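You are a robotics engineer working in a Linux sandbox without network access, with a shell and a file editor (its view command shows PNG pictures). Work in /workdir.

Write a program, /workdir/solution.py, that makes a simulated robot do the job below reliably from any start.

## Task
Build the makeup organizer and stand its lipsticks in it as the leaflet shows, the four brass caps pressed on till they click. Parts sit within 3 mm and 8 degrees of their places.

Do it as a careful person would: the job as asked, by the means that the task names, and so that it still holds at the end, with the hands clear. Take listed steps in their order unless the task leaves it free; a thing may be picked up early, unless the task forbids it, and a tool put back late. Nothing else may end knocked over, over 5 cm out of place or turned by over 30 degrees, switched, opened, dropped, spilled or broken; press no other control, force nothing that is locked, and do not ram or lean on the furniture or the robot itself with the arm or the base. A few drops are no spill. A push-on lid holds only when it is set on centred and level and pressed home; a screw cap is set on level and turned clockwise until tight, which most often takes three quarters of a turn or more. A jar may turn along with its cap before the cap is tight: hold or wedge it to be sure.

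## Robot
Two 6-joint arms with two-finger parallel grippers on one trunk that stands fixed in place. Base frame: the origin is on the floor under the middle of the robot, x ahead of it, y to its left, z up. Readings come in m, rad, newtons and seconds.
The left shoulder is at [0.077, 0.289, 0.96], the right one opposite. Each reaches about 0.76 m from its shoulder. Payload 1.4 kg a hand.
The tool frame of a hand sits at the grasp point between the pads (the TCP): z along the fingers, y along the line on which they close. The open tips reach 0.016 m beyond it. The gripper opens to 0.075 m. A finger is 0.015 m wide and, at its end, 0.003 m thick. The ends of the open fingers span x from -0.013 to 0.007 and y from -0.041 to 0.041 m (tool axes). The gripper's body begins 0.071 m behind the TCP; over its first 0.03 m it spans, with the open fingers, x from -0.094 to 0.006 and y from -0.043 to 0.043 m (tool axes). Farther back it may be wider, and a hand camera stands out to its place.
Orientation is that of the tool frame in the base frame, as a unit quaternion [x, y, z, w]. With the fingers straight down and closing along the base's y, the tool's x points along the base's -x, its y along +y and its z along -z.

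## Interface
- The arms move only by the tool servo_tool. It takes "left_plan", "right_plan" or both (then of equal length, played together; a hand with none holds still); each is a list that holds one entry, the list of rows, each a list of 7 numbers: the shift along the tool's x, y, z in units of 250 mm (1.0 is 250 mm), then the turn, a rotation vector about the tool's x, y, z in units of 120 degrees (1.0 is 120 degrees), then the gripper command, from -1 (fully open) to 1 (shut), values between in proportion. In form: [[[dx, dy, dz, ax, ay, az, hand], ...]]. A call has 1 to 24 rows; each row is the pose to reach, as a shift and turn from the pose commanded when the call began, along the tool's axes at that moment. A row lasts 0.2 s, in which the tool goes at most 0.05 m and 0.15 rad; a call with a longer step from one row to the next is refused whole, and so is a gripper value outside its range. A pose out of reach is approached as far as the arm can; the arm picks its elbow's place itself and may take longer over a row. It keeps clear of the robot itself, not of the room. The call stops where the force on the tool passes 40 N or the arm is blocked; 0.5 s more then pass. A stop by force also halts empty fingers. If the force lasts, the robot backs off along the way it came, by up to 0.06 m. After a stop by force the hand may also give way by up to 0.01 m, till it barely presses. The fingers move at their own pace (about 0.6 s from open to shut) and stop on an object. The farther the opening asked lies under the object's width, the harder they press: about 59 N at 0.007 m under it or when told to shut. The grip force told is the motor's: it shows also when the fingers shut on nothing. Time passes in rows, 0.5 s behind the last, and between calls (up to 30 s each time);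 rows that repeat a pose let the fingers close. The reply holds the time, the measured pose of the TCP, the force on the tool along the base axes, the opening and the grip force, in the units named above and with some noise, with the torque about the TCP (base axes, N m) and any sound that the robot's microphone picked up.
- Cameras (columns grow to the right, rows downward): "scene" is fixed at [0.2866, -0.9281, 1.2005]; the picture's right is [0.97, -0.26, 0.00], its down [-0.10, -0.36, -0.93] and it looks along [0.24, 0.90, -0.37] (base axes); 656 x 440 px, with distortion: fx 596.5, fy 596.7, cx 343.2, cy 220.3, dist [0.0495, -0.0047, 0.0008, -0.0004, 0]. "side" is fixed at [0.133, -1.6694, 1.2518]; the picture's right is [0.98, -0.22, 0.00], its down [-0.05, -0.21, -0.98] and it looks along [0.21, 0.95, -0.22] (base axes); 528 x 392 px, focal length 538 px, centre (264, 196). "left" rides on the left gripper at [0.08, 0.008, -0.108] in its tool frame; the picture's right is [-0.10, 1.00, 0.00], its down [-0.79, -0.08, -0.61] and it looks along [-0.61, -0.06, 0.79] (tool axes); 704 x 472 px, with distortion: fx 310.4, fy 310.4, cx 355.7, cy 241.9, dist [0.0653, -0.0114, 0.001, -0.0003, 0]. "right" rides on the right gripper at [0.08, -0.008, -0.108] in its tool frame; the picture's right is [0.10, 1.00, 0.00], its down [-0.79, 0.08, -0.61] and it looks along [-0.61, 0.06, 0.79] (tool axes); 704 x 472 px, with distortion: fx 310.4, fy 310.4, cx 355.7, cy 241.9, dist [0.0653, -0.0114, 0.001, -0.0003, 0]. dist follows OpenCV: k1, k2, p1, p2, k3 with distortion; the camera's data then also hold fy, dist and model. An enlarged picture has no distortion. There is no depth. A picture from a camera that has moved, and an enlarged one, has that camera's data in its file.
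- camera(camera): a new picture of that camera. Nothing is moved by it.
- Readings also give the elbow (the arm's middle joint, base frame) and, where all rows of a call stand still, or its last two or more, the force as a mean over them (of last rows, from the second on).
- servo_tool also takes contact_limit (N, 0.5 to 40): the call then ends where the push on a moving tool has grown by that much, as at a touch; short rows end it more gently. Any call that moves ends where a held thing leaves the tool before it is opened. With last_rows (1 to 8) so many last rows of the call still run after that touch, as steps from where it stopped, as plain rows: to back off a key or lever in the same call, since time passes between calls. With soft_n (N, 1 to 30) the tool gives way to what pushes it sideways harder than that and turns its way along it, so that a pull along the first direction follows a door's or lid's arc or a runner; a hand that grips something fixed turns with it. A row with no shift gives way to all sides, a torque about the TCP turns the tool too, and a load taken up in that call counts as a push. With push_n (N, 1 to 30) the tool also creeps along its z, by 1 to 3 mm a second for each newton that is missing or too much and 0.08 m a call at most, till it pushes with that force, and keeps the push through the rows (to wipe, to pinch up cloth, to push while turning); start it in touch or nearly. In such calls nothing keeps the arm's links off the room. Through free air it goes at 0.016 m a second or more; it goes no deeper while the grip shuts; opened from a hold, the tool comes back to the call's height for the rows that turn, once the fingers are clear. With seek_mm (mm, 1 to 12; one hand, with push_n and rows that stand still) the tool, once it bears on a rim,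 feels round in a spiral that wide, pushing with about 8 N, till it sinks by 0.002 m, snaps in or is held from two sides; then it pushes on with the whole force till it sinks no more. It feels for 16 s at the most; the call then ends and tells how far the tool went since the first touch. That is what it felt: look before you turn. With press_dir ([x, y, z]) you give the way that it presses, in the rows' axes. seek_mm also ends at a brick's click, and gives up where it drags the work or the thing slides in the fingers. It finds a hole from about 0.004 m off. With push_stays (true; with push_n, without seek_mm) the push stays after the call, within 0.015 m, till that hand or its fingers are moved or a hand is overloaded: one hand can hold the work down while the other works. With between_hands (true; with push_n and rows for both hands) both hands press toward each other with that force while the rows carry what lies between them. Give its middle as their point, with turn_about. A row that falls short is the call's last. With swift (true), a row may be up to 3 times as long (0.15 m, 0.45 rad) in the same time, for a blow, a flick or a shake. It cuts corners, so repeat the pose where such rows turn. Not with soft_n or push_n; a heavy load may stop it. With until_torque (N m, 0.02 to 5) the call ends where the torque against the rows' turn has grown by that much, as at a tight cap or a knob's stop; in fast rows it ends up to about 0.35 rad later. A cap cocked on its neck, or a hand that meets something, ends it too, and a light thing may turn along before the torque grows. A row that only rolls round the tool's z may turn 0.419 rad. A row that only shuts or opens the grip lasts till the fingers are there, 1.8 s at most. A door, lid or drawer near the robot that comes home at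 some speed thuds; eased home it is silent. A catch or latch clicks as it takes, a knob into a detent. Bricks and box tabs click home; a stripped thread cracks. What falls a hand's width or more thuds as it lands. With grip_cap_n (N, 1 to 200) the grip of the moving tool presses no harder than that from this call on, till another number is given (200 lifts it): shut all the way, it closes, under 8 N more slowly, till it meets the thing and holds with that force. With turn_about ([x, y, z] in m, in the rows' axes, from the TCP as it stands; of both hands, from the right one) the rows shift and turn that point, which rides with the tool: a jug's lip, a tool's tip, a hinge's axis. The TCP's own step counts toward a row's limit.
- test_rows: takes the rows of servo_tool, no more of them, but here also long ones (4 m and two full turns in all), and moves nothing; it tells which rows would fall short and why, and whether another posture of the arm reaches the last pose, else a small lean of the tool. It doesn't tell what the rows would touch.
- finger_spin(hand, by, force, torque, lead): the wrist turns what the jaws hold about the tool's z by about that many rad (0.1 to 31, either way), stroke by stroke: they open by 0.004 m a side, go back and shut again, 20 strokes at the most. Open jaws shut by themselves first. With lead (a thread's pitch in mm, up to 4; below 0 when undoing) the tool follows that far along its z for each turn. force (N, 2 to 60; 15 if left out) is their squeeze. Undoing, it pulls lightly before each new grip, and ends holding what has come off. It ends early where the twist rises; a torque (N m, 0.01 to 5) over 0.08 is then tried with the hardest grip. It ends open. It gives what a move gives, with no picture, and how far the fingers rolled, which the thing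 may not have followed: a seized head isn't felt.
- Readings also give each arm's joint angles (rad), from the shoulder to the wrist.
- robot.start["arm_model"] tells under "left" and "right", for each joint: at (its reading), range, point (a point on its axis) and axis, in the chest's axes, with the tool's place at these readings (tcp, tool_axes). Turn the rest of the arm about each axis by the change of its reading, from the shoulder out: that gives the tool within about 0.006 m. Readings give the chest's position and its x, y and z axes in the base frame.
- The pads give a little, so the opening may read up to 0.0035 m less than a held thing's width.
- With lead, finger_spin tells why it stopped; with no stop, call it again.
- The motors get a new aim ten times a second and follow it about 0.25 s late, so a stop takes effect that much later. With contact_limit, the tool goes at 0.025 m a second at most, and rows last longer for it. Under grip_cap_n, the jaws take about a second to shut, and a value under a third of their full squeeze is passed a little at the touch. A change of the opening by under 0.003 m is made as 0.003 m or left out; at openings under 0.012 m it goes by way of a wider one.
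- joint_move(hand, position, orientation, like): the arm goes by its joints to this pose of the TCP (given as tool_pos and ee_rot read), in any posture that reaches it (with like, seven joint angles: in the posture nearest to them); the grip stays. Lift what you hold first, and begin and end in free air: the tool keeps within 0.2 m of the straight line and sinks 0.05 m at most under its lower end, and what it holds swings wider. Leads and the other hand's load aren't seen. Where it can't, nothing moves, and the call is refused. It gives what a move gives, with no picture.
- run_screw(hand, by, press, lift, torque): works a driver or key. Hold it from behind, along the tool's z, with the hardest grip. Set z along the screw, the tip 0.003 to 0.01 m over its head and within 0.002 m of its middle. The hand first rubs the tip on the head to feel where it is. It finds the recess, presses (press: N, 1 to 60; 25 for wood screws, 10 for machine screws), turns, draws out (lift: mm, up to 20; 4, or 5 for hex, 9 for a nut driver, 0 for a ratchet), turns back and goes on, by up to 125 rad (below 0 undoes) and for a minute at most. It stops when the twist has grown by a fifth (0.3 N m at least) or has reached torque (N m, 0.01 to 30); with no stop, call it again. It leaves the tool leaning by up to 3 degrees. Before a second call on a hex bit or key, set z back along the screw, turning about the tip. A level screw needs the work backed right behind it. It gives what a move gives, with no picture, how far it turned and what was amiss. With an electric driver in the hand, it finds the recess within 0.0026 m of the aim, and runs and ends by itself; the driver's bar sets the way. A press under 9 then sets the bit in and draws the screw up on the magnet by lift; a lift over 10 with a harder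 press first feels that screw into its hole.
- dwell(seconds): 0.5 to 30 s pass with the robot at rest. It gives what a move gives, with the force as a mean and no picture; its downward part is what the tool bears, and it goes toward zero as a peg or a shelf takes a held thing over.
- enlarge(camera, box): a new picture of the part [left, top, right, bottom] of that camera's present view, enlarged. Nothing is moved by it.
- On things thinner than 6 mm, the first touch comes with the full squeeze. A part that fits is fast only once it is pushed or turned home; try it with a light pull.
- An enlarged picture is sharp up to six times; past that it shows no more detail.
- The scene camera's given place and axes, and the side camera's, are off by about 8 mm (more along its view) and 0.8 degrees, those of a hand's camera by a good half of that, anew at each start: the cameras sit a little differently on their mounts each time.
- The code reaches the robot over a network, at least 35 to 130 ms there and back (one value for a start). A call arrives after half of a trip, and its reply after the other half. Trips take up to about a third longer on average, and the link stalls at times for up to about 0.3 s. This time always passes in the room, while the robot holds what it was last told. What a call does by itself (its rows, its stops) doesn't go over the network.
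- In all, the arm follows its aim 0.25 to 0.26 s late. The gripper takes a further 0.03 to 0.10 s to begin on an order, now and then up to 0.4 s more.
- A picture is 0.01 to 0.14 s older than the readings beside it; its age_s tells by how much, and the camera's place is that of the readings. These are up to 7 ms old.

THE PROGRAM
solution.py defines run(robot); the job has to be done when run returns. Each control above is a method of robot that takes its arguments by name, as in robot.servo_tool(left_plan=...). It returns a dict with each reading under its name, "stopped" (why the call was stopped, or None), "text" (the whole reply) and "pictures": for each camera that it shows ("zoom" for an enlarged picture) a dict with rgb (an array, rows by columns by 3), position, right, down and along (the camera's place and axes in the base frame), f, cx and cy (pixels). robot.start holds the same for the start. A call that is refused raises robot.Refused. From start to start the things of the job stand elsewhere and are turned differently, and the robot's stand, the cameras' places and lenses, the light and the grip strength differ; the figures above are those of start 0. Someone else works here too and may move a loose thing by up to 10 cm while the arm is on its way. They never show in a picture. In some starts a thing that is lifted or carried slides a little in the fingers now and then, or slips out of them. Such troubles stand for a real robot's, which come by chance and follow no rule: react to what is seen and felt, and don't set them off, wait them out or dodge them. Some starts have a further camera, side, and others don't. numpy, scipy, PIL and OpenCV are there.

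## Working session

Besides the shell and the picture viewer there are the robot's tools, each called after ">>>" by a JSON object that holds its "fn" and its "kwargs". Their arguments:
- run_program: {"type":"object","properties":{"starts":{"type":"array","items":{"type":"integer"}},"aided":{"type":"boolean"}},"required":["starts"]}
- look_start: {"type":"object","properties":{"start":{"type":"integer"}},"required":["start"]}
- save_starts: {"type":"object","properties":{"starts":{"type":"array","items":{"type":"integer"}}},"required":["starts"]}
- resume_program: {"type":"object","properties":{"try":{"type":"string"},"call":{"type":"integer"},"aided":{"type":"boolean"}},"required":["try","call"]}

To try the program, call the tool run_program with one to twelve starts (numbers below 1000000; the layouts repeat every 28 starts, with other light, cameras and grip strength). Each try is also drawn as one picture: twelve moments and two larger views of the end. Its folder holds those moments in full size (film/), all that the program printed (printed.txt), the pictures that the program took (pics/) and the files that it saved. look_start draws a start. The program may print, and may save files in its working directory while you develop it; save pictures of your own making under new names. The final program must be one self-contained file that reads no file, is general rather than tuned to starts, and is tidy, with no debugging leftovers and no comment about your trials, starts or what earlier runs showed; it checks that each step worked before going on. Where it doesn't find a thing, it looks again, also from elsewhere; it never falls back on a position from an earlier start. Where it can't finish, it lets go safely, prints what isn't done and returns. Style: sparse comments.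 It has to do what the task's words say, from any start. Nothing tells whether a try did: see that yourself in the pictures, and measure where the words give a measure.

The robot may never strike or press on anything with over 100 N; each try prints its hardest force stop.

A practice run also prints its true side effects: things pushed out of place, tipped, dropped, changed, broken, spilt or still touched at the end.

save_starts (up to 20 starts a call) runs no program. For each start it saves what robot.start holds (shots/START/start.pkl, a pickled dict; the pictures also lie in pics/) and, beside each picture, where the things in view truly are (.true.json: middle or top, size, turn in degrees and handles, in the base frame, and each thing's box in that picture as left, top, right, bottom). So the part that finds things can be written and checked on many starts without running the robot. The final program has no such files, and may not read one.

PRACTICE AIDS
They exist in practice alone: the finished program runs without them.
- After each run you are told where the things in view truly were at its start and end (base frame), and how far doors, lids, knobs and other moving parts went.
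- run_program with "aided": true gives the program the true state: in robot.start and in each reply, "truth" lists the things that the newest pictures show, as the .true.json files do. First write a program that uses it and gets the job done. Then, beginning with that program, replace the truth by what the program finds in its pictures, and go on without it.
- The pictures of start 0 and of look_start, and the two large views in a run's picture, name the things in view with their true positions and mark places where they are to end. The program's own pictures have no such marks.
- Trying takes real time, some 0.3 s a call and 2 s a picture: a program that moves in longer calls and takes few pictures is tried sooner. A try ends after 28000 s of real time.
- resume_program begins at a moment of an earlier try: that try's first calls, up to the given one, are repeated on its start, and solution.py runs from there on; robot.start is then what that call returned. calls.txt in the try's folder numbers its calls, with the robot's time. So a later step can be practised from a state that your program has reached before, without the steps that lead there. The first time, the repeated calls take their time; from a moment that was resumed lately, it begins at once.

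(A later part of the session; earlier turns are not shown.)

```bash
cd /workdir; cat dev/src/d_arm.py dev/src/g_work.py
```

```text
# ---------------------------------------------------------------- the arms

LOW = np.array([-2.583, -1.536, .035, -1.536, .035, -2.059])
HIGH = np.array([3.019, 2.059, 3.054, 1.536, 3.107, 2.059])
ZERO = np.array([0, 0, 90, 90, 90, 0]) * DEG
UPPER_ARM, FOREARM, FOREARM_BEND = .264, np.hypot(.245, .06), np.arctan2(.06, .245)
STIFFNESS = np.array([80, 80, 80, 10, 10, 10])
FRICTION = np.array([6, 13.8, 8.8, 5.4, 7, 6]) * MM
BACKLASH = np.array([2.1, .6, 0, 0, .7, .6]) * MM
FINGERS_DOWN = np.diag([-1., 1, -1, 1])
OPEN = .075
LOOSE = (8, 8, 0, 0, 0, 8), I4


def tool_pose(p, yaw, tilt):
    """Fingers down, then tilted toward the direction yaw (degrees)."""
    return pose(p) @ spin(np.multiply(yaw, DEG)) @ turn(np.multiply.outer(tilt, -EY * DEG)) @ FINGERS_DOWN


def between(A, B, shares):
    d = twist(inv(A) @ B)
    return A @ pose(np.outer(shares, d[:3])) @ turn(np.outer(shares, d[3:]))


def hand(T, gap):
    return [(FINGERS[k], T @ pose(np.multiply.outer(gap * k / 2, EY))) for k in (1, -1)] + [(PALM, T)]


def picture_pose(picture):
    u, _, vt = np.linalg.svd(np.column_stack([picture[k] for k in ('right', 'down', 'along')]))
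    return pose(picture['position'], u @ vt)


class Camera(Frame):
    def __init__(self, belief, parent, T, sigma, name, picture):
        super().__init__(belief, parent, T, sigma)
        self.name, self.plain, self.samples, self.table_colour = name, View(picture, self), [], np.array([95., 115, 140])


class Body(Frame):
    def __init__(self, belief, name, shape, parent=None, T=I4):
        super().__init__(belief, parent, T)
        self.name, self.shape, self.known = name, shape, False
        self.sense, self.credit, self.play = 0, 0, LOOSE


class Arm:
    """Kinematics with the estimated errors, and moves that allow for the joints' friction and softness."""

    def __init__(self, scene, name):
        self.scene, self.name, self.side = scene, name, 1 if name == 'left' else -1
        belief, start, s = scene.belief, scene.robot.start, self.side
        self.axes = np.array([[0, 0, -s], EY, EY, EY, [s, 0, 0], [0, 0, s]], float)
        self.nominal = np.array([mm(60, 300 * s, 960), mm(20, 0, 0), mm(0, 0, 264), mm(245, 0, 60), mm(0, 0, -74), I4,
                                 mm(-44, 0, -166.3) @ FINGERS_DOWN])
        self.shoulder, self.links = self.nominal[0, :3, 3], []
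        for T, axis, shift, lean, offset in zip(self.nominal, [*self.axes, EZ], ((12, 8, 5), 3, 4, 4, 3, 3, 4),
                                                (.8, .3, .4, .4, .4, .4, .4), (.8, .8, .8, 2.4, 2.4, 2.4, 0)):
            self.links.append(Frame(belief, self.links[-1] if self.links else None, T,
                                    np.r_[np.broadcast_to(shift, 3), np.hypot(lean, offset * axis)]))
        self.tool = self.links[-1]
        model = start['arm_model'][name]
        chest = pose(start['chest position'], np.transpose(start['chest axes']))
        mount = inv(chest @ pose(model['tcp'], np.transpose(model['tool_axes']))) @ picture_pose(start['pictures'][name])
        self.mount = pose(mount[:3, 3], Rotation.from_matrix(mount[:3, :3]).as_matrix())
        self.camera = Camera(belief, self.tool, self.mount, [3.5, 3.5, 7, .5, .5, .5], name, start['pictures'][name])
        self.fingers, self.aligned = Body(belief, 'fingers', FINGER_EDGES, self.tool), 0
        self.fingers.blur([.4, .4, .4, 1, 1, 1])
        self.reading, self.slack, self.way, self.bias = None, np.zeros(6), np.zeros(6), np.zeros(6)
        self.command, self.lost, self.squeeze, self.opening = None, True, 200, OPEN
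        self.held, self.weight, self.sag = None, 0., np.zeros(6)
        self.read(start)

    def chain(self, q, links=None):
        """Poses after each joint, and of the tool."""
        links = [link.local for link in self.links] if links is None else links
        joints, poses = turn((q - ZERO)[..., None] * self.axes), [I4]
        for j in range(6):
            poses.append(poses[-1] @ links[j] @ joints[..., j, :, :])
        return poses[1:] + [poses[-1] @ links[6]]

    def ideal_ik(self, T):
        x, z = T[..., :3, 0], T[..., :3, 2]
        wrist = T[..., :3, 3] - .1663 * z - .044 * x - self.shoulder
        bearing = np.arctan2(wrist[..., 1], wrist[..., 0])
        out = unit(wrist * [1, 1, 0])
        across = out[..., [1, 0, 2]] * [-1, 1, 1]
        pitch = np.arctan2((z * out).sum(-1), -z[..., 2])
        u = (wrist * out).sum(-1) - .02 - .074 * np.sin(pitch)
        v = wrist[..., 2] + .074 * np.cos(pitch)
        span = np.hypot(u, v)
        d = span.clip(.05, UPPER_ARM + FOREARM - MM)
        q2 = np.arctan2(u, v) - np.arccos((d * d + UPPER_ARM ** 2 - FOREARM ** 2) / (2 * d * UPPER_ARM))
        q3 = np.arccos((d * d - UPPER_ARM ** 2 - FOREARM ** 2) / (2 * UPPER_ARM * FOREARM)) + FOREARM_BEND
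        n = out * np.cos(pitch)[..., None] + EZ * np.sin(pitch)[..., None]
        roll = np.arctan2((np.cross(n, x) * z).sum(-1), -(n * x).sum(-1))
        swing = np.arcsin((z * across).sum(-1).clip(-1, 1))
        q = np.stack([-self.side * bearing, q2, q3, np.pi - pitch - q2 - q3, np.pi / 2 + self.side * swing,
                      self.side * roll], -1)
        limits = np.minimum(q - LOW, HIGH - q) - [0, .05, .05, .05, .3, .05]
        return q, np.minimum(limits.min(-1), np.minimum(6 * (.509 - span), 3 * (span - .19)))

    def solve(self, T, rounds=4):
        """Joint angles that truly bring the tool to T, and the room left to the limits (negative: out of reach)."""
        q, room = self.ideal_ik(self.nominal[0] @ inv(self.links[0].local) @ T)
        for _ in range(rounds):
            q, room = self.ideal_ik(self.chain(q, self.nominal)[6] @ inv(self.chain(q)[6]) @ T)
        return q, room

    def motion(self, q, point, links=None):
        """How each joint moves a point of the tool and turns the tool: (..., 6 joints, 6)."""
        P = self.chain(q, links)
        axes = np.stack([T[..., :3, :3] @ axis for T, axis in zip(P, self.axes)], -2)
        levers = np.stack([apply(P[6], point) - T[..., :3, 3] for T in P[:6]], -2)
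        return np.concatenate([np.cross(axes, levers), axes], -1)

    def read(self, reply):
        """Merges the fine reading of the position with the coarse ones of the angles."""
        q = np.array(reply[self.name + '_joint angles'])[[0, 1, 3, 4, 5, 6]]
        T, trust = self.chain(q, self.nominal)[6], np.repeat([12, 1], 3)
        turned = Rotation.from_quat(reply[self.name + '_ee_rot']) * Rotation.from_matrix(T[:3, :3].T)
        error = np.r_[reply[self.name + '_tool_pos'] - T[:3, 3], turned.as_rotvec()] * trust
        J = self.motion(q, np.zeros(3), self.nominal) * trust
        self.note(q + np.linalg.solve(J @ J.T + np.eye(6), J @ error))
        self.gap = reply[self.name + '_finger_gap']

    def note(self, reading):
        change = reading - (reading if self.reading is None else self.reading)
        self.slack = np.clip(self.slack + change, -BACKLASH, BACKLASH)
        self.reading, self.q = reading, reading - self.slack
        for link, axis, angle, moved in zip(self.links, self.axes, self.q - ZERO, abs(change)):
            link.joint = turn(axis * angle)
            link.blur(np.r_[0, 0, 0, axis * np.sqrt(.07 ** 2 * moved + .03 ** 2 * min(moved / .01, 1))])
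        self.tool.blur(np.repeat([.8, .1], 3) * np.sqrt(np.linalg.norm(change)))

    def balls(self, q):
        """Centres of the balls that enclose the arm."""
        P = self.chain(q)
        p = [T[..., :3, 3] for T in P]
        bend = apply(P[2], np.array([.06, 0, .06]))
        return np.array([p[1] + (p[2] - p[1]) * s for s in np.linspace(.2, 1, 5)]
                        + [bend + (p[3] - bend) * s for s in np.linspace(0, 1, 5)]
                        + [p[4], apply(P[3], np.array([.055, 0, -.074])), apply(P[6], np.array([-.044, 0, -.125]))])

    def solids(self, q, gap, load=None):
        T = self.chain(q)[6]
        return hand(T, gap) + [(BALL, pose(c)) for c in self.balls(q)] + ([(load.shape, T @ load.local)] if load else [])

    def give(self, q, force, point):
        """How far the joints yield when the tool exerts a force at one of its points."""
        return self.motion(q, point)[..., :3] @ force / STIFFNESS

    def send(self, commands, **options):
        poses, last = [], self.chain(self.command, self.nominal)[6]
        for T in self.chain(commands, self.nominal)[6]:
            d = twist(inv(last) @ T)
            n = int(max(np.linalg.norm(d[:3]) / .049, np.linalg.norm(d[3:]) / .147)) + 1
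            poses.extend(between(last, T, np.arange(1, n + 1) / n))
            last = T
        last, self.command = self.chain(self.command, self.nominal)[6], commands[-1]
        for k in range(0, len(poses), 24):
            rows = twist(inv(last) @ np.array(poses[k:k + 24])) / np.repeat([.25, 120 * DEG], 3)
            rows = np.c_[rows, np.full(len(rows), 1 - 2 * self.opening / OPEN)]
            reply = self.scene.call('servo_tool', **{self.name + '_plan': [rows.round(7).tolist()]}, **options)
            last = poses[k:k + 24][-1]
            if reply['stopped']:
                self.command, self.lost = self.reading, True
                raise Trouble(f'the {self.name} arm was stopped: {reply["stopped"]}')
        return reply

    def take_command(self):
        """After a stop the commanded pose is unknown; this sets it anew."""
        T = self.chain(self.reading + self.sag, self.nominal)[6]
        try:
            self.scene.call('joint_move', hand=self.name, position=T[:3, 3].tolist(),
                            orientation=Rotation.from_matrix(T[:3, :3]).as_quat().tolist())
            self.lost = False
        except self.scene.robot.Refused:
            pass
        self.command, self.bias = self.ideal_ik(T)[0], np.zeros(6)

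    def play(self, path, push=None, point=np.zeros(3), rest=2, free=True):
        """Runs through the joint angles, one set a row. In free air the lag that is left is learnt."""
        path = np.array(path)
        sag = np.zeros_like(path)
        if self.held:
            sag += self.give(path, EZ * self.weight, apply(self.held.local, self.held.shape.centre))
        if push is not None:
            sag += self.give(path, push, point)
        share = np.minimum(np.arange(1, len(path) + 1) / min(len(path), 6), 1)[:, None]
        sag += (1 - share) * (self.sag - sag[0])
        q, lag, travel, commands = self.q, self.command - self.q - self.sag, np.zeros(6), []
        for target, yielded in zip(path, sag):
            moves = abs(target - q) > .4 * MM
            way = np.where(moves, np.sign(target - q), self.way)
            travel = travel * (way == self.way) + abs(target - q) * moves
            self.way, q = way, np.where(moves, target, q)
            lag = np.where(moves, self.bias + way * FRICTION, lag)
            commands.append(q + lag + yielded)
        before, self.sag = self.q, sag[-1]
        reply = self.send(np.array(commands + commands[-1:] * rest))
        self.slack = np.where(travel > 10 * MM, self.way * BACKLASH, self.slack)
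        self.q = self.reading - self.slack
        if free:
            seen = self.command - self.q - self.sag - self.way * FRICTION
            moved = (travel > 10 * MM) | ((self.q - before) * self.way > .7 * MM)
            stuck = ~moved & (travel > 0)
            self.bias = np.where(moved, self.bias + .2 * (seen - self.bias), self.bias + stuck * .5 * self.way * np.minimum(travel, 2 * MM))
        return reply

    def glide(self, via, pace=1., **options):
        """Moves through the given joint angles, slowing toward the end."""
        via = np.array([self.q, *via])
        fine = np.vstack([np.linspace(a, b, 8, endpoint=False) for a, b in zip(via, via[1:])] + [via[-1:]])
        T = self.chain(fine)[6]
        d = twist(inv(T[:-1]) @ T[1:])
        rows = np.r_[0, np.cumsum(np.maximum(np.linalg.norm(d[:, :3], axis=1) / .04, np.linalg.norm(d[:, 3:], axis=1) / .125))]
        share = np.linspace(0, 1, int(rows[-1] / pace * 1.15) + 3)[1:]
        share = np.interp(share, [0, .75, 1], [0, .85, 1])
        return self.play(np.column_stack([np.interp(share * rows[-1], rows, x) for x in fine.T]), **options)

    def line(self, *targets, pace=.4, **options):
        """Moves the tool straight through the targets."""
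        corners = [self.tool.pose(), *targets]
        q, room = self.solve(np.concatenate([between(a, b, np.arange(1, 7) / 6) for a, b in zip(corners, corners[1:])]))
        if room.min() < -.035:
            raise Trouble(f'out of the {self.name} arm\'s reach')
        return self.glide(q, pace, **options)

    def settle(self, T, point, tolerance, tries=3):
        """Nudges the tool till a point of it is within the tolerance of where the pose T has it."""
        for k in range(tries + 1):
            now = self.tool.pose()
            miss = np.linalg.norm(np.r_[apply(now, point) - apply(T, point), twist(inv(now) @ T)[3:] * .03])
            if miss < tolerance or k == tries:
                return miss
            self.play([self.solve(T)[0]])

    def relax(self):
        """Takes the push off whatever the tool touches."""
        start, self.way, self.sag = self.command, np.zeros(6), np.zeros(6)
        self.send(start + np.minimum(np.arange(1, 5) / 3, 1)[:, None] * (self.q + self.bias - start))

    def grip(self, opening, squeeze=None):
        self.opening = float(np.clip(opening, 0, OPEN))
        options = {} if squeeze in (None, self.squeeze) else {'grip_cap_n': squeeze}
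        self.squeeze = squeeze or self.squeeze
        return self.send(self.command[None], **options)




# ---------------------------------------------------------------- the work

SURVEY = [(.33, .14, .98, -10, 0), (.5, .14, .98, -15, 18), (.5, .46, .98, 15, 18), (.33, .46, .98, 10, 0)]
SECOND_LOOKS = [(.58, .3, .99, 0, 35), (.52, .02, 1., -35, 33), (.5, .56, .98, 35, 25), (.42, .3, .94, 0, 5),
                (.38, .02, .96, -45, 10), (.6, .16, 1.02, -5, 42), (.3, .6, .97, 45, 5), (.27, .3, .95, 0, 0)]
HOME = (.27, .48, 1.01, 40, 12)
IN_HAND = np.array([1, .15, 1, .5, 2, .5])


def station(arm, x, y, z, yaw, tilt):
    return tool_pose([x, y * arm.side, z], yaw * arm.side, tilt)


def lifted(T, height):
    return pose(EZ * height) @ T


class Builder(Planner):
    def go(self, arm, T):
        q, room = arm.solve(T)
        if room < -.035:
            raise Trouble(f'out of the {arm.name} arm\'s reach')
        if arm.lost:
            arm.take_command()
        arm.glide(self.route(arm, q), .7 if arm.held else 1)

    def retire(self, *arms):
        for arm in arms:
            home = station(arm, *HOME)
            if not arm.held and np.linalg.norm(arm.tool.pose()[:3, 3] - home[:3, 3]) > .05:
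                self.go(arm, home)

    def other(self, arm):
        return self.arms[arm is self.arms[0]]

    def missing(self):
        return [b for b in self.bodies if b.parent is None and (not b.known or b.credit < 2) and b is not self.leaflet]

    def search(self, stations, enough=True):
        """Looks over the table from one place after another, till each thing has been seen twice."""
        for arm in self.arms:
            for place in stations:
                if enough and not self.missing():
                    return
                self.retire(self.other(arm))
                arm.opening = OPEN * (arm.aligned < 2)
                try:
                    self.go(arm, station(arm, *place))
                except Trouble as trouble:
                    log('   ', trouble)
                    continue
                self.scan(arm.camera)

    def survey(self):
        self.search(SURVEY, False)
        self.retire(*self.arms)
        for camera in self.fixed[:1]:
            self.scan(camera)
        self.find_leaflet()
        for k in range(0, len(SECOND_LOOKS), 2):
            log('missing', [(b.name, b.known) for b in self.missing()])
            self.search(SECOND_LOOKS[k:k + 2])
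            for body in self.missing():
                if k and body.shape is CAP:
                    body.known = False

    def confirm(self, arm, body, points=None):
        for _ in range(2):
            if body in self.look(arm.camera, points)[1]:
                return
            points = None
        raise Trouble(f'the {body.name} is not where it was')

    def take(self, arm, body, row, turns):
        grips = GRIPS[body.shape]
        G, rise, planned = grips.T[row, turns[0]], grips.rise[row], body.pose()
        arm.opening = grips.opening[row]
        self.go(arm, lifted(planned @ G, rise))
        self.confirm(arm, body)
        arm.line(lifted(body.pose() @ G, rise - .025))
        self.confirm(arm, body)
        if np.linalg.norm(apply(body.pose() @ G, PAD) - apply(planned @ G, PAD)) > .012:
            raise Trouble(f'the {body.name} has been moved')
        arm.settle(lifted(body.pose() @ G, rise - .025), PAD, 2.5 * MM)
        arm.line(body.pose() @ G, pace=.2)
        miss = arm.settle(body.pose() @ G, PAD, 1.5 * MM)
        reply = arm.grip(0, grips.squeeze)
        log('took', body.name, 'miss %.1f gap %.1f' % (miss / MM, arm.gap / MM), reply[arm.name + '_grasp_force'])
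        if not -4.5 * MM < arm.gap - grips.width[row] < 3 * MM:
            arm.grip(grips.opening[row])
            raise Trouble(f'the fingers missed the {body.name}')
        body.attach(arm.tool)
        body.shift(G @ inv(grips.T[row, turns[1]]))
        G = grips.T[row, turns[1]]
        body.blur([.7, 3, .7, 3, 1.5, 3], G)
        fixed = [1, 3, 5] if len(body.shape.boxes) else [1, 3]
        H = adjoint(inv(G)) @ body.relative(arm.tool)[1]
        self.belief.observe(H[fixed], -twist(body.local @ G)[fixed], np.array([.5 * MM, DEG, DEG])[:len(fixed)])
        arm.held, arm.weight, body.play = body, grips.weight, (5 * IN_HAND, G)
        log('   in hand', twist(body.local @ G) / np.repeat([MM, DEG], 3))
        arm.line(lifted(arm.tool.pose(), .03), pace=.2)
        body.blur(IN_HAND, G)
        self.confirm(arm, body)
        log('   in hand', twist(body.local @ G) / np.repeat([MM, DEG], 3))

    def offset(self, body, seat):
        """Shift and turn of the body from its seat, in the seat's axes."""
        d = twist(inv(seat.pose()) @ body.pose())
        return d * [1, 1, 1, 1, 1, len(body.shape.boxes) > 0]

    def watch(self, arm, body, seat, close):
        body.blur(body.play[0] / 15, body.play[1])
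        low = body.shape.hull * [1, 1, .5]
        points = np.vstack([apply(body.pose(), low), apply(seat.pose(), low * 1.2)])
        self.confirm(arm, body, points if close else None)
        log('   watch', self.offset(body, seat) / np.repeat([MM, DEG], 3), 'sd', body.spread(seat.parent))
        if close and seat.parent:
            self.look(self.fixed[0], points)
            log('   scene', self.offset(body, seat) / np.repeat([MM, DEG], 3), 'sd', body.spread(seat.parent))

    def insert(self, arm, body, seat):
        """Lowers the held part into its seat, feeling about under a light push where it catches."""
        def aim(height, shift=(0, 0), yaw=0):
            return seat.pose() @ pose([*shift, height]) @ spin(yaw) @ inv(body.local)

        foot, turns = body.local[:3, 3], np.arange(1, 21) / 20
        for attempt in range(3):
            for _ in range(2):
                arm.line(aim(seat.mouth + 4 * MM), pace=.2)
                arm.settle(aim(seat.mouth + 4 * MM), foot, .8 * MM)
                self.watch(arm, body, seat, True)
                if np.linalg.norm(self.offset(body, seat)[:2]) < 1.5 * MM:
                    break
            arm.settle(aim(seat.mouth + 4 * MM), foot, .6 * MM, 4)
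            height, stuck = seat.mouth + 2 * MM, 0
            while stuck < 4:
                goal = max(height - 6 * MM, seat.short - 1.5 * MM)
                if stuck:
                    radius = (1.5 + 1.5 * stuck) * MM * np.minimum(turns * 2, 1) * (turns < 1)
                    path = [aim(max(height - MM, goal), r * spin(a * 4 * np.pi)[:2, 0], r * 6 * np.sin(a * 6 * np.pi)) for r, a in zip(radius, turns)]
                    arm.play(arm.solve(np.array(path))[0], -EZ * (1 + .5 * stuck), foot, free=False)
                else:
                    arm.line(aim(goal), pace=.06, free=False)
                before, height = height, self.offset(body, seat)[2]
                log('   insert', stuck, self.offset(body, seat) / np.repeat([MM, DEG], 3))
                if height < seat.short + 1.2 * MM or body.shape is CAP and height < 5 * MM:
                    return
                stuck = 0 if before - height > (1.5 if stuck else 4.2) * MM else stuck + 1
            (seat.parent or body).blur(ON_TABLE * 1.5)
        raise Trouble(f'the {body.name} did not go in')

    def press(self, arm, cap, seat):
        """Pushes the held cap down its rod, harder and harder, till it clicks."""
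        for force in (5, 10, 15, 20, 25, 30):
            T = lifted(arm.tool.pose(), 0)
            reply = arm.play([arm.solve(T)[0]] * 3, -EZ * force, cap.local[:3, 3], free=False)
            log('   press', force, self.offset(cap, seat) / np.repeat([MM, DEG], 3), reply[arm.name + '_mean force'], [l for l in reply['text'].split('\n') if 'left_' not in l and 'right_' not in l and 'chest' not in l], [k for k in reply if 'sound' in k])
            if 'click' in reply['text']:
                return
        raise Trouble('the cap did not click')

    def let_go(self, arm, body, seat, opening):
        arm.relax()
        arm.held, arm.weight = None, 0.
        body.attach(seat.parent)
        arm.grip(opening)
        body.blur([1, 1, 1, 2, 2, 2])
        body.play = np.array([3, 3, 3, 4, 4, 4]), I4
        self.base.blur(ON_TABLE * .7)
        arm.line(lifted(arm.tool.pose(), .04), pace=.25)

    def move(self, body, seat):
        arm, row, turns, seat, in_way = self.plan(body, seat)
        self.retire(self.other(arm))
        self.take(arm, body, row, turns)
        self.go(arm, seat.poses()[0] @ inv(body.local))
        self.watch(arm, body, seat, False)
        self.insert(arm, body, seat)
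        if body.shape is CAP and seat.parent:
            self.press(arm, body, seat)
        self.let_go(arm, body, seat, GRIPS[body.shape].release[row])
        self.confirm(arm, body)
        log('placed', body.name, self.offset(body, seat) / np.repeat([MM, DEG], 3))
```

```bash
cd /workdir; cat dev/src/c_vision.py
```

```text
# ---------------------------------------------------------------- pictures

class View:
    """An undistorted picture, with its colours taken relative to the table's."""

    def __init__(self, picture, camera):
        self.camera, self.f, self.c = camera, picture['f'], np.array([picture['cx'], picture['cy']]) - .5
        image = picture['rgb'].astype(np.float32)
        self.h, self.w = image.shape[:2]
        self.valid = np.ones((self.h, self.w), np.uint8)
        if 'dist' in picture:
            given, plain = (np.array([[self.f, 0, self.c[0]], [0, fy, self.c[1]], [0, 0, 1]]) for fy in (picture['fy'], self.f))
            x, y = cv2.initUndistortRectifyMap(given, np.array(picture['dist'], float), None, plain, (self.w, self.h), cv2.CV_32FC1)
            image = cv2.remap(image, x, y, cv2.INTER_CUBIC, borderMode=cv2.BORDER_REPLICATE).clip(0, 255)
            self.valid &= (x > 0) & (y > 0) & (x < self.w - 1) & (y < self.h - 1)
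        self.valid = cv2.erode(self.valid, np.ones((7, 7), np.uint8), borderValue=0)
        self.image, self.maps = cv2.GaussianBlur(image, (0, 0), .7), {}

    def project(self, C):
        return self.f * C[..., :2] / np.maximum(C[..., 2:], MM) + self.c

    def at(self, chart, u):
        """The chart's values at the pixels u; zero outside the picture."""
        x, y = np.moveaxis(np.rint(u).clip(-1, 2000).astype(int), -1, 0)
        inside = (x >= 0) & (y >= 0) & (x < self.w) & (y < self.h)
        values = chart[y * inside, x * inside]
        values[~inside] = 0
        return values

    def ground(self, u, height):
        """Where the rays of the pixels u meet a level plane."""
        T = self.camera.pose()
        rays = np.c_[(u - self.c) / self.f, np.ones(len(u))] @ T[:3, :3].T
        return T[:3, 3] + rays * ((height - T[2, 3]) / np.minimum(rays[:, 2:], -.05))

    def like(self, colour):
        if 'hue' not in self.maps:
            r, g, b = cv2.split(np.log((self.image + 8) / (self.camera.table_colour + 8)).astype(np.float32))
            self.maps['hue'] = r - g, b - g, (r + g + b) / 3
        if colour not in self.maps:
            (r, b, light), (r0, b0, sr, sb, low, high) = self.maps['hue'], COLOURS[colour]
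            d = ((r - r0) / sr) ** 2 + ((b - b0) / sb) ** 2 + (np.maximum(np.maximum(low - light, light - high), 0) / .08) ** 2
            self.maps[colour] = 1 / (1 + (d / 5) ** 3)
            if colour == 'paper':
                ink = (cv2.morphologyEx(light, cv2.MORPH_BLACKHAT, np.ones((9, 9))) > .09) * (cv2.blur(self.maps[colour], (15, 15)) > .3)
                disc = cv2.getStructuringElement(cv2.MORPH_ELLIPSE, (41, 41))
                self.maps[colour] = cv2.blur(cv2.morphologyEx(ink.astype(np.float32), cv2.MORPH_CLOSE, disc), (5, 5))
        return self.maps[colour]

    def response(self, colour, blur):
        """Blurred maps of edge direction (as doubled angle) and of the way out of a colour."""
        if 'edges' not in self.maps:
            gx, gy = (cv2.Sobel(np.log(self.image + 25), cv2.CV_32F, *d) / 8 for d in ((1, 0), (0, 1)))
            xx, xy, yy = (cv2.transform(a * b, np.ones((1, 3))) for a, b in ((gx, gx), (gx, gy), (gy, gy)))
            scale = np.clip((np.sqrt(xx + yy) - .012) / .05, 0, 1) * self.valid / (xx + yy + 1e-9) / 4
            self.maps['edges'] = [(xx - yy) * scale, 2 * xy * scale]
        if (colour, blur) not in self.maps:
            way_out = [cv2.Sobel(self.like(colour), cv2.CV_32F, *d) / -8 for d in ((1, 0), (0, 1))]
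            self.maps[colour, blur] = cv2.GaussianBlur(cv2.merge(self.maps['edges'] + way_out), (0, 0), blur)
        return self.maps[colour, blur]

    def match(self, u, normal, rim, colours, sigma):
        """Offset along the normal and weight of the likeliest edge near each pixel."""
        reach = int(3 * sigma + 2)
        offsets = np.arange(-reach - 2, reach + 3)
        line = (u[:, None] + offsets[:, None] * normal[:, None]).astype(np.float32)
        along = (normal[:, None, ::-1] * [-1.5, 1.5]).astype(np.float32)
        profile = sum(cv2.remap(self.image, line + k * along, None, cv2.INTER_LINEAR, borderMode=cv2.BORDER_REPLICATE)
                      for k in (-1, 0, 1)) / 3
        slope = np.linalg.norm(profile[:, 2:] - profile[:, :-2], axis=2)
        a, b, c = slope[:, :-2], slope[:, 1:-1], slope[:, 2:]
        peak = (b > a) & (b >= c)
        offsets = offsets[2:-2] + peak * .5 * (a - c) / np.minimum(a - 2 * b + c, -1e-6)
        strength = peak * b / (np.linalg.norm(profile[:, 2:-2], axis=2) + 40)
        weight = np.clip((strength - .02) / .06, 0, 1) * (1 + np.minimum(strength, .3)) / 1.2
        for colour in set(colours[rim]):
            own = rim & (colours == colour)
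            inside = cv2.remap(self.like(NAMES[colour]), line[own], None, cv2.INTER_LINEAR)
            weight[own] *= .25 + .75 * np.maximum(inside[:, :-4], inside[:, 1:-3])
        weight *= np.exp(-.5 * (offsets / sigma) ** 2)
        best = np.arange(len(u)), weight.argmax(1)
        return offsets[best], np.minimum(weight[best], 1)

    def cover(self, items, grow):
        """Mask of the pixels that the given shapes take up."""
        mask, back = np.zeros((self.h, self.w), np.uint8), inv(self.camera.pose())
        for shape, T in items:
            for corners in shape.solids():
                C = apply(back @ T, corners)
                if C[:, 2].min() > .01:
                    cv2.fillConvexPoly(mask, cv2.convexHull(self.project(C).astype(np.int32)), 1)
        return cv2.dilate(mask, np.ones((2 * grow + 1,) * 2, np.uint8))


# ---------------------------------------------------------------- the estimate of where everything is

class Frame:
    """A pose relative to a parent frame, with six error terms in the filter."""

    def __init__(self, belief, parent=None, T=I4, sigma=0.):
        self.belief, self.parent, self.index, self.joint = belief, parent, len(belief.T), I4
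        self.dims = slice(6 * self.index, 6 * self.index + 6)
        belief.T, belief.P = np.concatenate([belief.T, [T]]), np.pad(belief.P, (0, 6))
        self.blur(sigma)

    @property
    def local(self):
        return self.belief.T[self.index]

    def pose(self):
        return (self.parent.pose() if self.parent else I4) @ self.local @ self.joint

    def jacobian(self):
        """How the error terms move this frame, as a twist in the world."""
        J = self.parent.jacobian() if self.parent else np.zeros((6, len(self.belief.P)))
        J[:, self.dims] = adjoint(self.pose() @ inv(self.joint))
        return J

    def relative(self, other):
        """Pose in another frame (None: the world) and its Jacobian, as a twist in this frame."""
        T = self.pose()
        J = self.jacobian() - (other.jacobian() if other else 0)
        return (inv(other.pose()) if other else I4) @ T, adjoint(inv(T)) @ J

    def blur(self, sigma, axes=I4):
        """Adds doubt: mm and degrees along the given axes of this frame."""
        A = adjoint(axes) * (np.broadcast_to(sigma, 6) * np.repeat([MM, DEG], 3))
        self.belief.P[self.dims, self.dims] += A @ A.T

    def put(self, parent, T, sigma, axes=I4):
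        """Forgets the past: the frame is at T in the parent."""
        self.parent, self.belief.T[self.index] = parent, T
        self.belief.P[self.dims] = self.belief.P[:, self.dims] = 0
        self.blur(sigma, axes)

    def shift(self, T):
        """Moves the frame by T in its own axes."""
        A, P = adjoint(inv(T)), self.belief.P
        P[self.dims] = A @ P[self.dims]
        P[:, self.dims] = P[:, self.dims] @ A.T
        self.belief.T[self.index] = self.local @ T

    def attach(self, parent):
        """Changes the parent and keeps what is known of the pose."""
        T, J = self.relative(parent)
        P = self.belief.P
        P[self.dims] = J @ P
        P[:, self.dims] = P @ J.T
        self.parent, self.belief.T[self.index] = parent, T

    def spread(self, other, axes=I4):
        """Standard deviations (mm, degrees) of the pose relative to another frame."""
        J = adjoint(inv(axes)) @ self.relative(other)[1]
        return np.sqrt(np.diag(J @ self.belief.P @ J.T)) / np.repeat([MM, DEG], 3)


class Belief:
    def __init__(self):
        self.T, self.P = np.zeros((0, 4, 4)), np.zeros((0, 0))

    def save(self):
        return self.T.copy(), self.P.copy()

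    def restore(self, saved):
        self.T, self.P = saved[0].copy(), saved[1].copy()

    def observe(self, H, error, sigma):
        PH = self.P @ H.T
        gain = PH @ np.linalg.inv(H @ PH + np.diag(np.square(sigma)))
        self.T = self.T @ step((gain @ error).reshape(-1, 6))
        self.P -= gain @ PH.T
        self.P = (self.P + self.P.T) / 2


class Fit:
    """Fits the edges of some bodies to a picture and updates the belief if they match."""

    def __init__(self, view, bodies, blockers):
        self.view, self.bodies, self.blockers, self.belief = view, bodies, blockers, view.camera.belief
        self.quality, self.evidence, self.count = 0., 0., 0

    def sample(self):
        view, rows = self.view, []
        eye, back = view.camera.pose()[:3, 3], inv(view.camera.pose())
        others, balls = self.blockers()
        for k, body in enumerate(self.bodies):
            T = body.pose()
            E = body.shape.outline(apply(inv(T), eye))
            C = apply(back @ T, E[:, :3])
            u = view.project(C)
            keep = (C[:, 2] > .02) & (view.at(view.valid, u) > 0) & (np.linalg.norm(np.cross(unit(C), E[:, 3:6] @ (back @ T)[:3, :3].T), axis=1) > .25)
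            cell = np.round(u[keep] / 4) @ [1, 1e3] + E[keep, 9] * 1e6
            E = E[keep][np.sort(np.unique(cell, return_index=True)[1])]
            E = E[thin(len(E), 700)]
            E = E[~body.shape.hides(apply(inv(T), eye), E[:, :3])]
            E = E[~hidden(eye, apply(T, E[:, :3]), [o for o in others if o[0] is not body], balls)]
            rows.append(np.c_[E, np.full(len(E), k)])
        E = np.vstack(rows)
        self.E, self.owner, self.colours = E, E[:, 11].astype(int), E[:, 10].astype(int)
        self.rim, self.count = E[:, 6:9].any(1), len(E)
        self.edge = np.unique(E[:, 9] + 1000 * E[:, 11], return_inverse=True)[1]

    def linearise(self):
        """Pixels and normals of the samples, and how the bodies' twists move the pixels."""
        view, E = self.view, self.E
        X, H = zip(*(body.relative(view.camera) for body in self.bodies))
        X = np.array(X)[self.owner]
        R = X[:, :3, :3]
        C = np.einsum('nij,nj->ni', R, E[:, :3]) + X[:, :3, 3]
        D = (R[:, :2] - C[:, :2, None] / C[:, 2:, None] * R[:, 2:]) * (view.f / C[:, 2:, None])
        normal = unit(np.einsum('nij,nj->ni', D, E[:, 3:6]))[:, ::-1] * [1, -1]
        normal[np.einsum('nij,nj,ni->n', D, E[:, 6:9], normal) < 0] *= -1
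        full = np.zeros((len(E), 2, len(self.bodies), 6))
        full[np.arange(len(E)), :, self.owner] = np.concatenate([D, np.cross(E[:, None, :3], D)], 2)
        self.u, self.normal, self.depth = view.project(C), normal, C[:, 2]
        return full.reshape(len(E), 2, -1), np.vstack(H)

    def search(self, reach):
        """Draws poses from the belief, keeps the best and narrows in; gives the error terms of the winner."""
        D, H = self.linearise()
        value, vector = np.linalg.eigh(H @ self.belief.P @ H.T)
        value, vector = value[value > 1e-11], vector[:, value > 1e-11]
        pick = thin(self.count, 160)
        D, u, n = D[pick] @ (vector * np.sqrt(value)), self.u[pick], self.normal[pick]
        _, pixels, axes = np.linalg.svd(np.einsum('nik,ni->nk', D, n) / np.sqrt(len(u)), full_matrices=False)
        if pixels[0] < 1.2:
            return np.zeros(len(H.T))
        axes, pixels = axes[:8] * np.minimum(1, reach / (pixels[:8, None] + 1e-9)), np.minimum(pixels[:8], reach)
        D = D @ axes.T
        signs = np.c_[n[:, 0] ** 2 - n[:, 1] ** 2, 2 * n[:, 0] * n[:, 1], n * self.rim[pick, None]].astype(np.float32)
        best, width = np.zeros((1, len(pixels))), np.full(len(pixels), 1.3)
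        for blur in [b for b in (12, 6, 3) if b < pixels[0] / 2] + [1.5]:
            Z = np.vstack([best, best[np.arange(900) % len(best)] + RANDOM.normal(size=(900, len(pixels))) * width])
            at = u + np.tensordot(Z, D, (1, 2))
            score = 0
            for colour in set(self.colours[pick]):
                own = self.colours[pick] == colour
                score = score + np.einsum('hnk,nk->h', self.view.at(self.view.response(NAMES[colour], blur), at[:, own]), signs[own])
            score = score * 2.5 * blur / len(u) - .004 * (Z ** 2).sum(1)
            best, width = Z[np.argsort(-score)[:10]], np.minimum(.7, .8 * blur / (pixels + 1e-9))
        return self.belief.P @ H.T @ (vector / np.sqrt(value)) @ (best[0] @ axes)

    def run(self, least=.45, reach=60):
        """True if the bodies were found, False if not, None if too little of them can show."""
        belief = self.belief
        start = belief.T
        self.sample()
        if self.count < 14:
            return None
        delta = self.search(reach)
        for k, sigma in enumerate((3, 2.5, 2, 1.5, 1.2, 1, 1)):
            belief.T = start @ step(delta.reshape(-1, 6))
            if k in (0, 3):
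                self.sample()
                if self.count < 14:
                    belief.T = start
                    return None
            D, H = self.linearise()
            scale = self.view.f * MM / self.depth
            offset, weight = self.view.match(self.u, self.normal, self.rim, self.colours, sigma * max(1, np.median(scale) / 5))
            # The samples of one edge share the error of the model.
            shared = np.bincount(self.edge, weight)[self.edge] / 2 * (.25 ** 2 + (.1 * scale) ** 2)
            J = np.einsum('nik,ni->nk', D, self.normal)
            JW = J.T * (weight / (shared + .5 ** 2))
            A, PH = JW @ J, belief.P @ H.T
            gain = PH @ np.linalg.inv(np.eye(len(A)) + A @ H @ PH)
            delta = gain @ (JW @ offset + A @ H @ delta)
        sums = [np.bincount(self.owner, x, len(self.bodies)) for x in (weight * (.3 + self.rim), .3 + self.rim)]
        self.quality, self.qualities, self.amounts = sums[0].sum() / sums[1].sum(), sums[0] / (sums[1] + 1e-9), sums[1]
        self.evidence = (weight - .35).sum()
        if self.quality < least:
            belief.T = start
            return False
        belief.T = start @ step(delta.reshape(-1, 6))
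        belief.P = belief.P - gain @ A @ PH.T
        belief.P = (belief.P + belief.P.T) / 2
        return True


def hidden(eye, X, others, balls):
    """Which points lie behind the other things (owner, shape, pose, margin) or the arms' balls."""
    rays, lengths = unit(X - eye), np.linalg.norm(X - eye, axis=1)

    def passes(centres, radii):
        along = rays @ (centres - eye).T
        return (((centres - eye) ** 2).sum(1) - along ** 2 < radii ** 2) & (along > 0) & (along - radii < lengths[:, None])

    hit = passes(balls[np.linalg.norm(balls - eye, axis=1) > BALL.radius], BALL.radius).any(1)
    near = passes(np.reshape([apply(T, s.centre) for _, s, T, _ in others], (-1, 3)), np.array([s.radius + m for _, s, _, m in others]))
    for (_, shape, T, margin), maybe in zip(others, near.T):
        maybe = maybe & ~hit
        if maybe.any():
            hit[maybe] = shape.hides(apply(inv(T), eye), apply(inv(T), X[maybe]), margin)
    return hit
```

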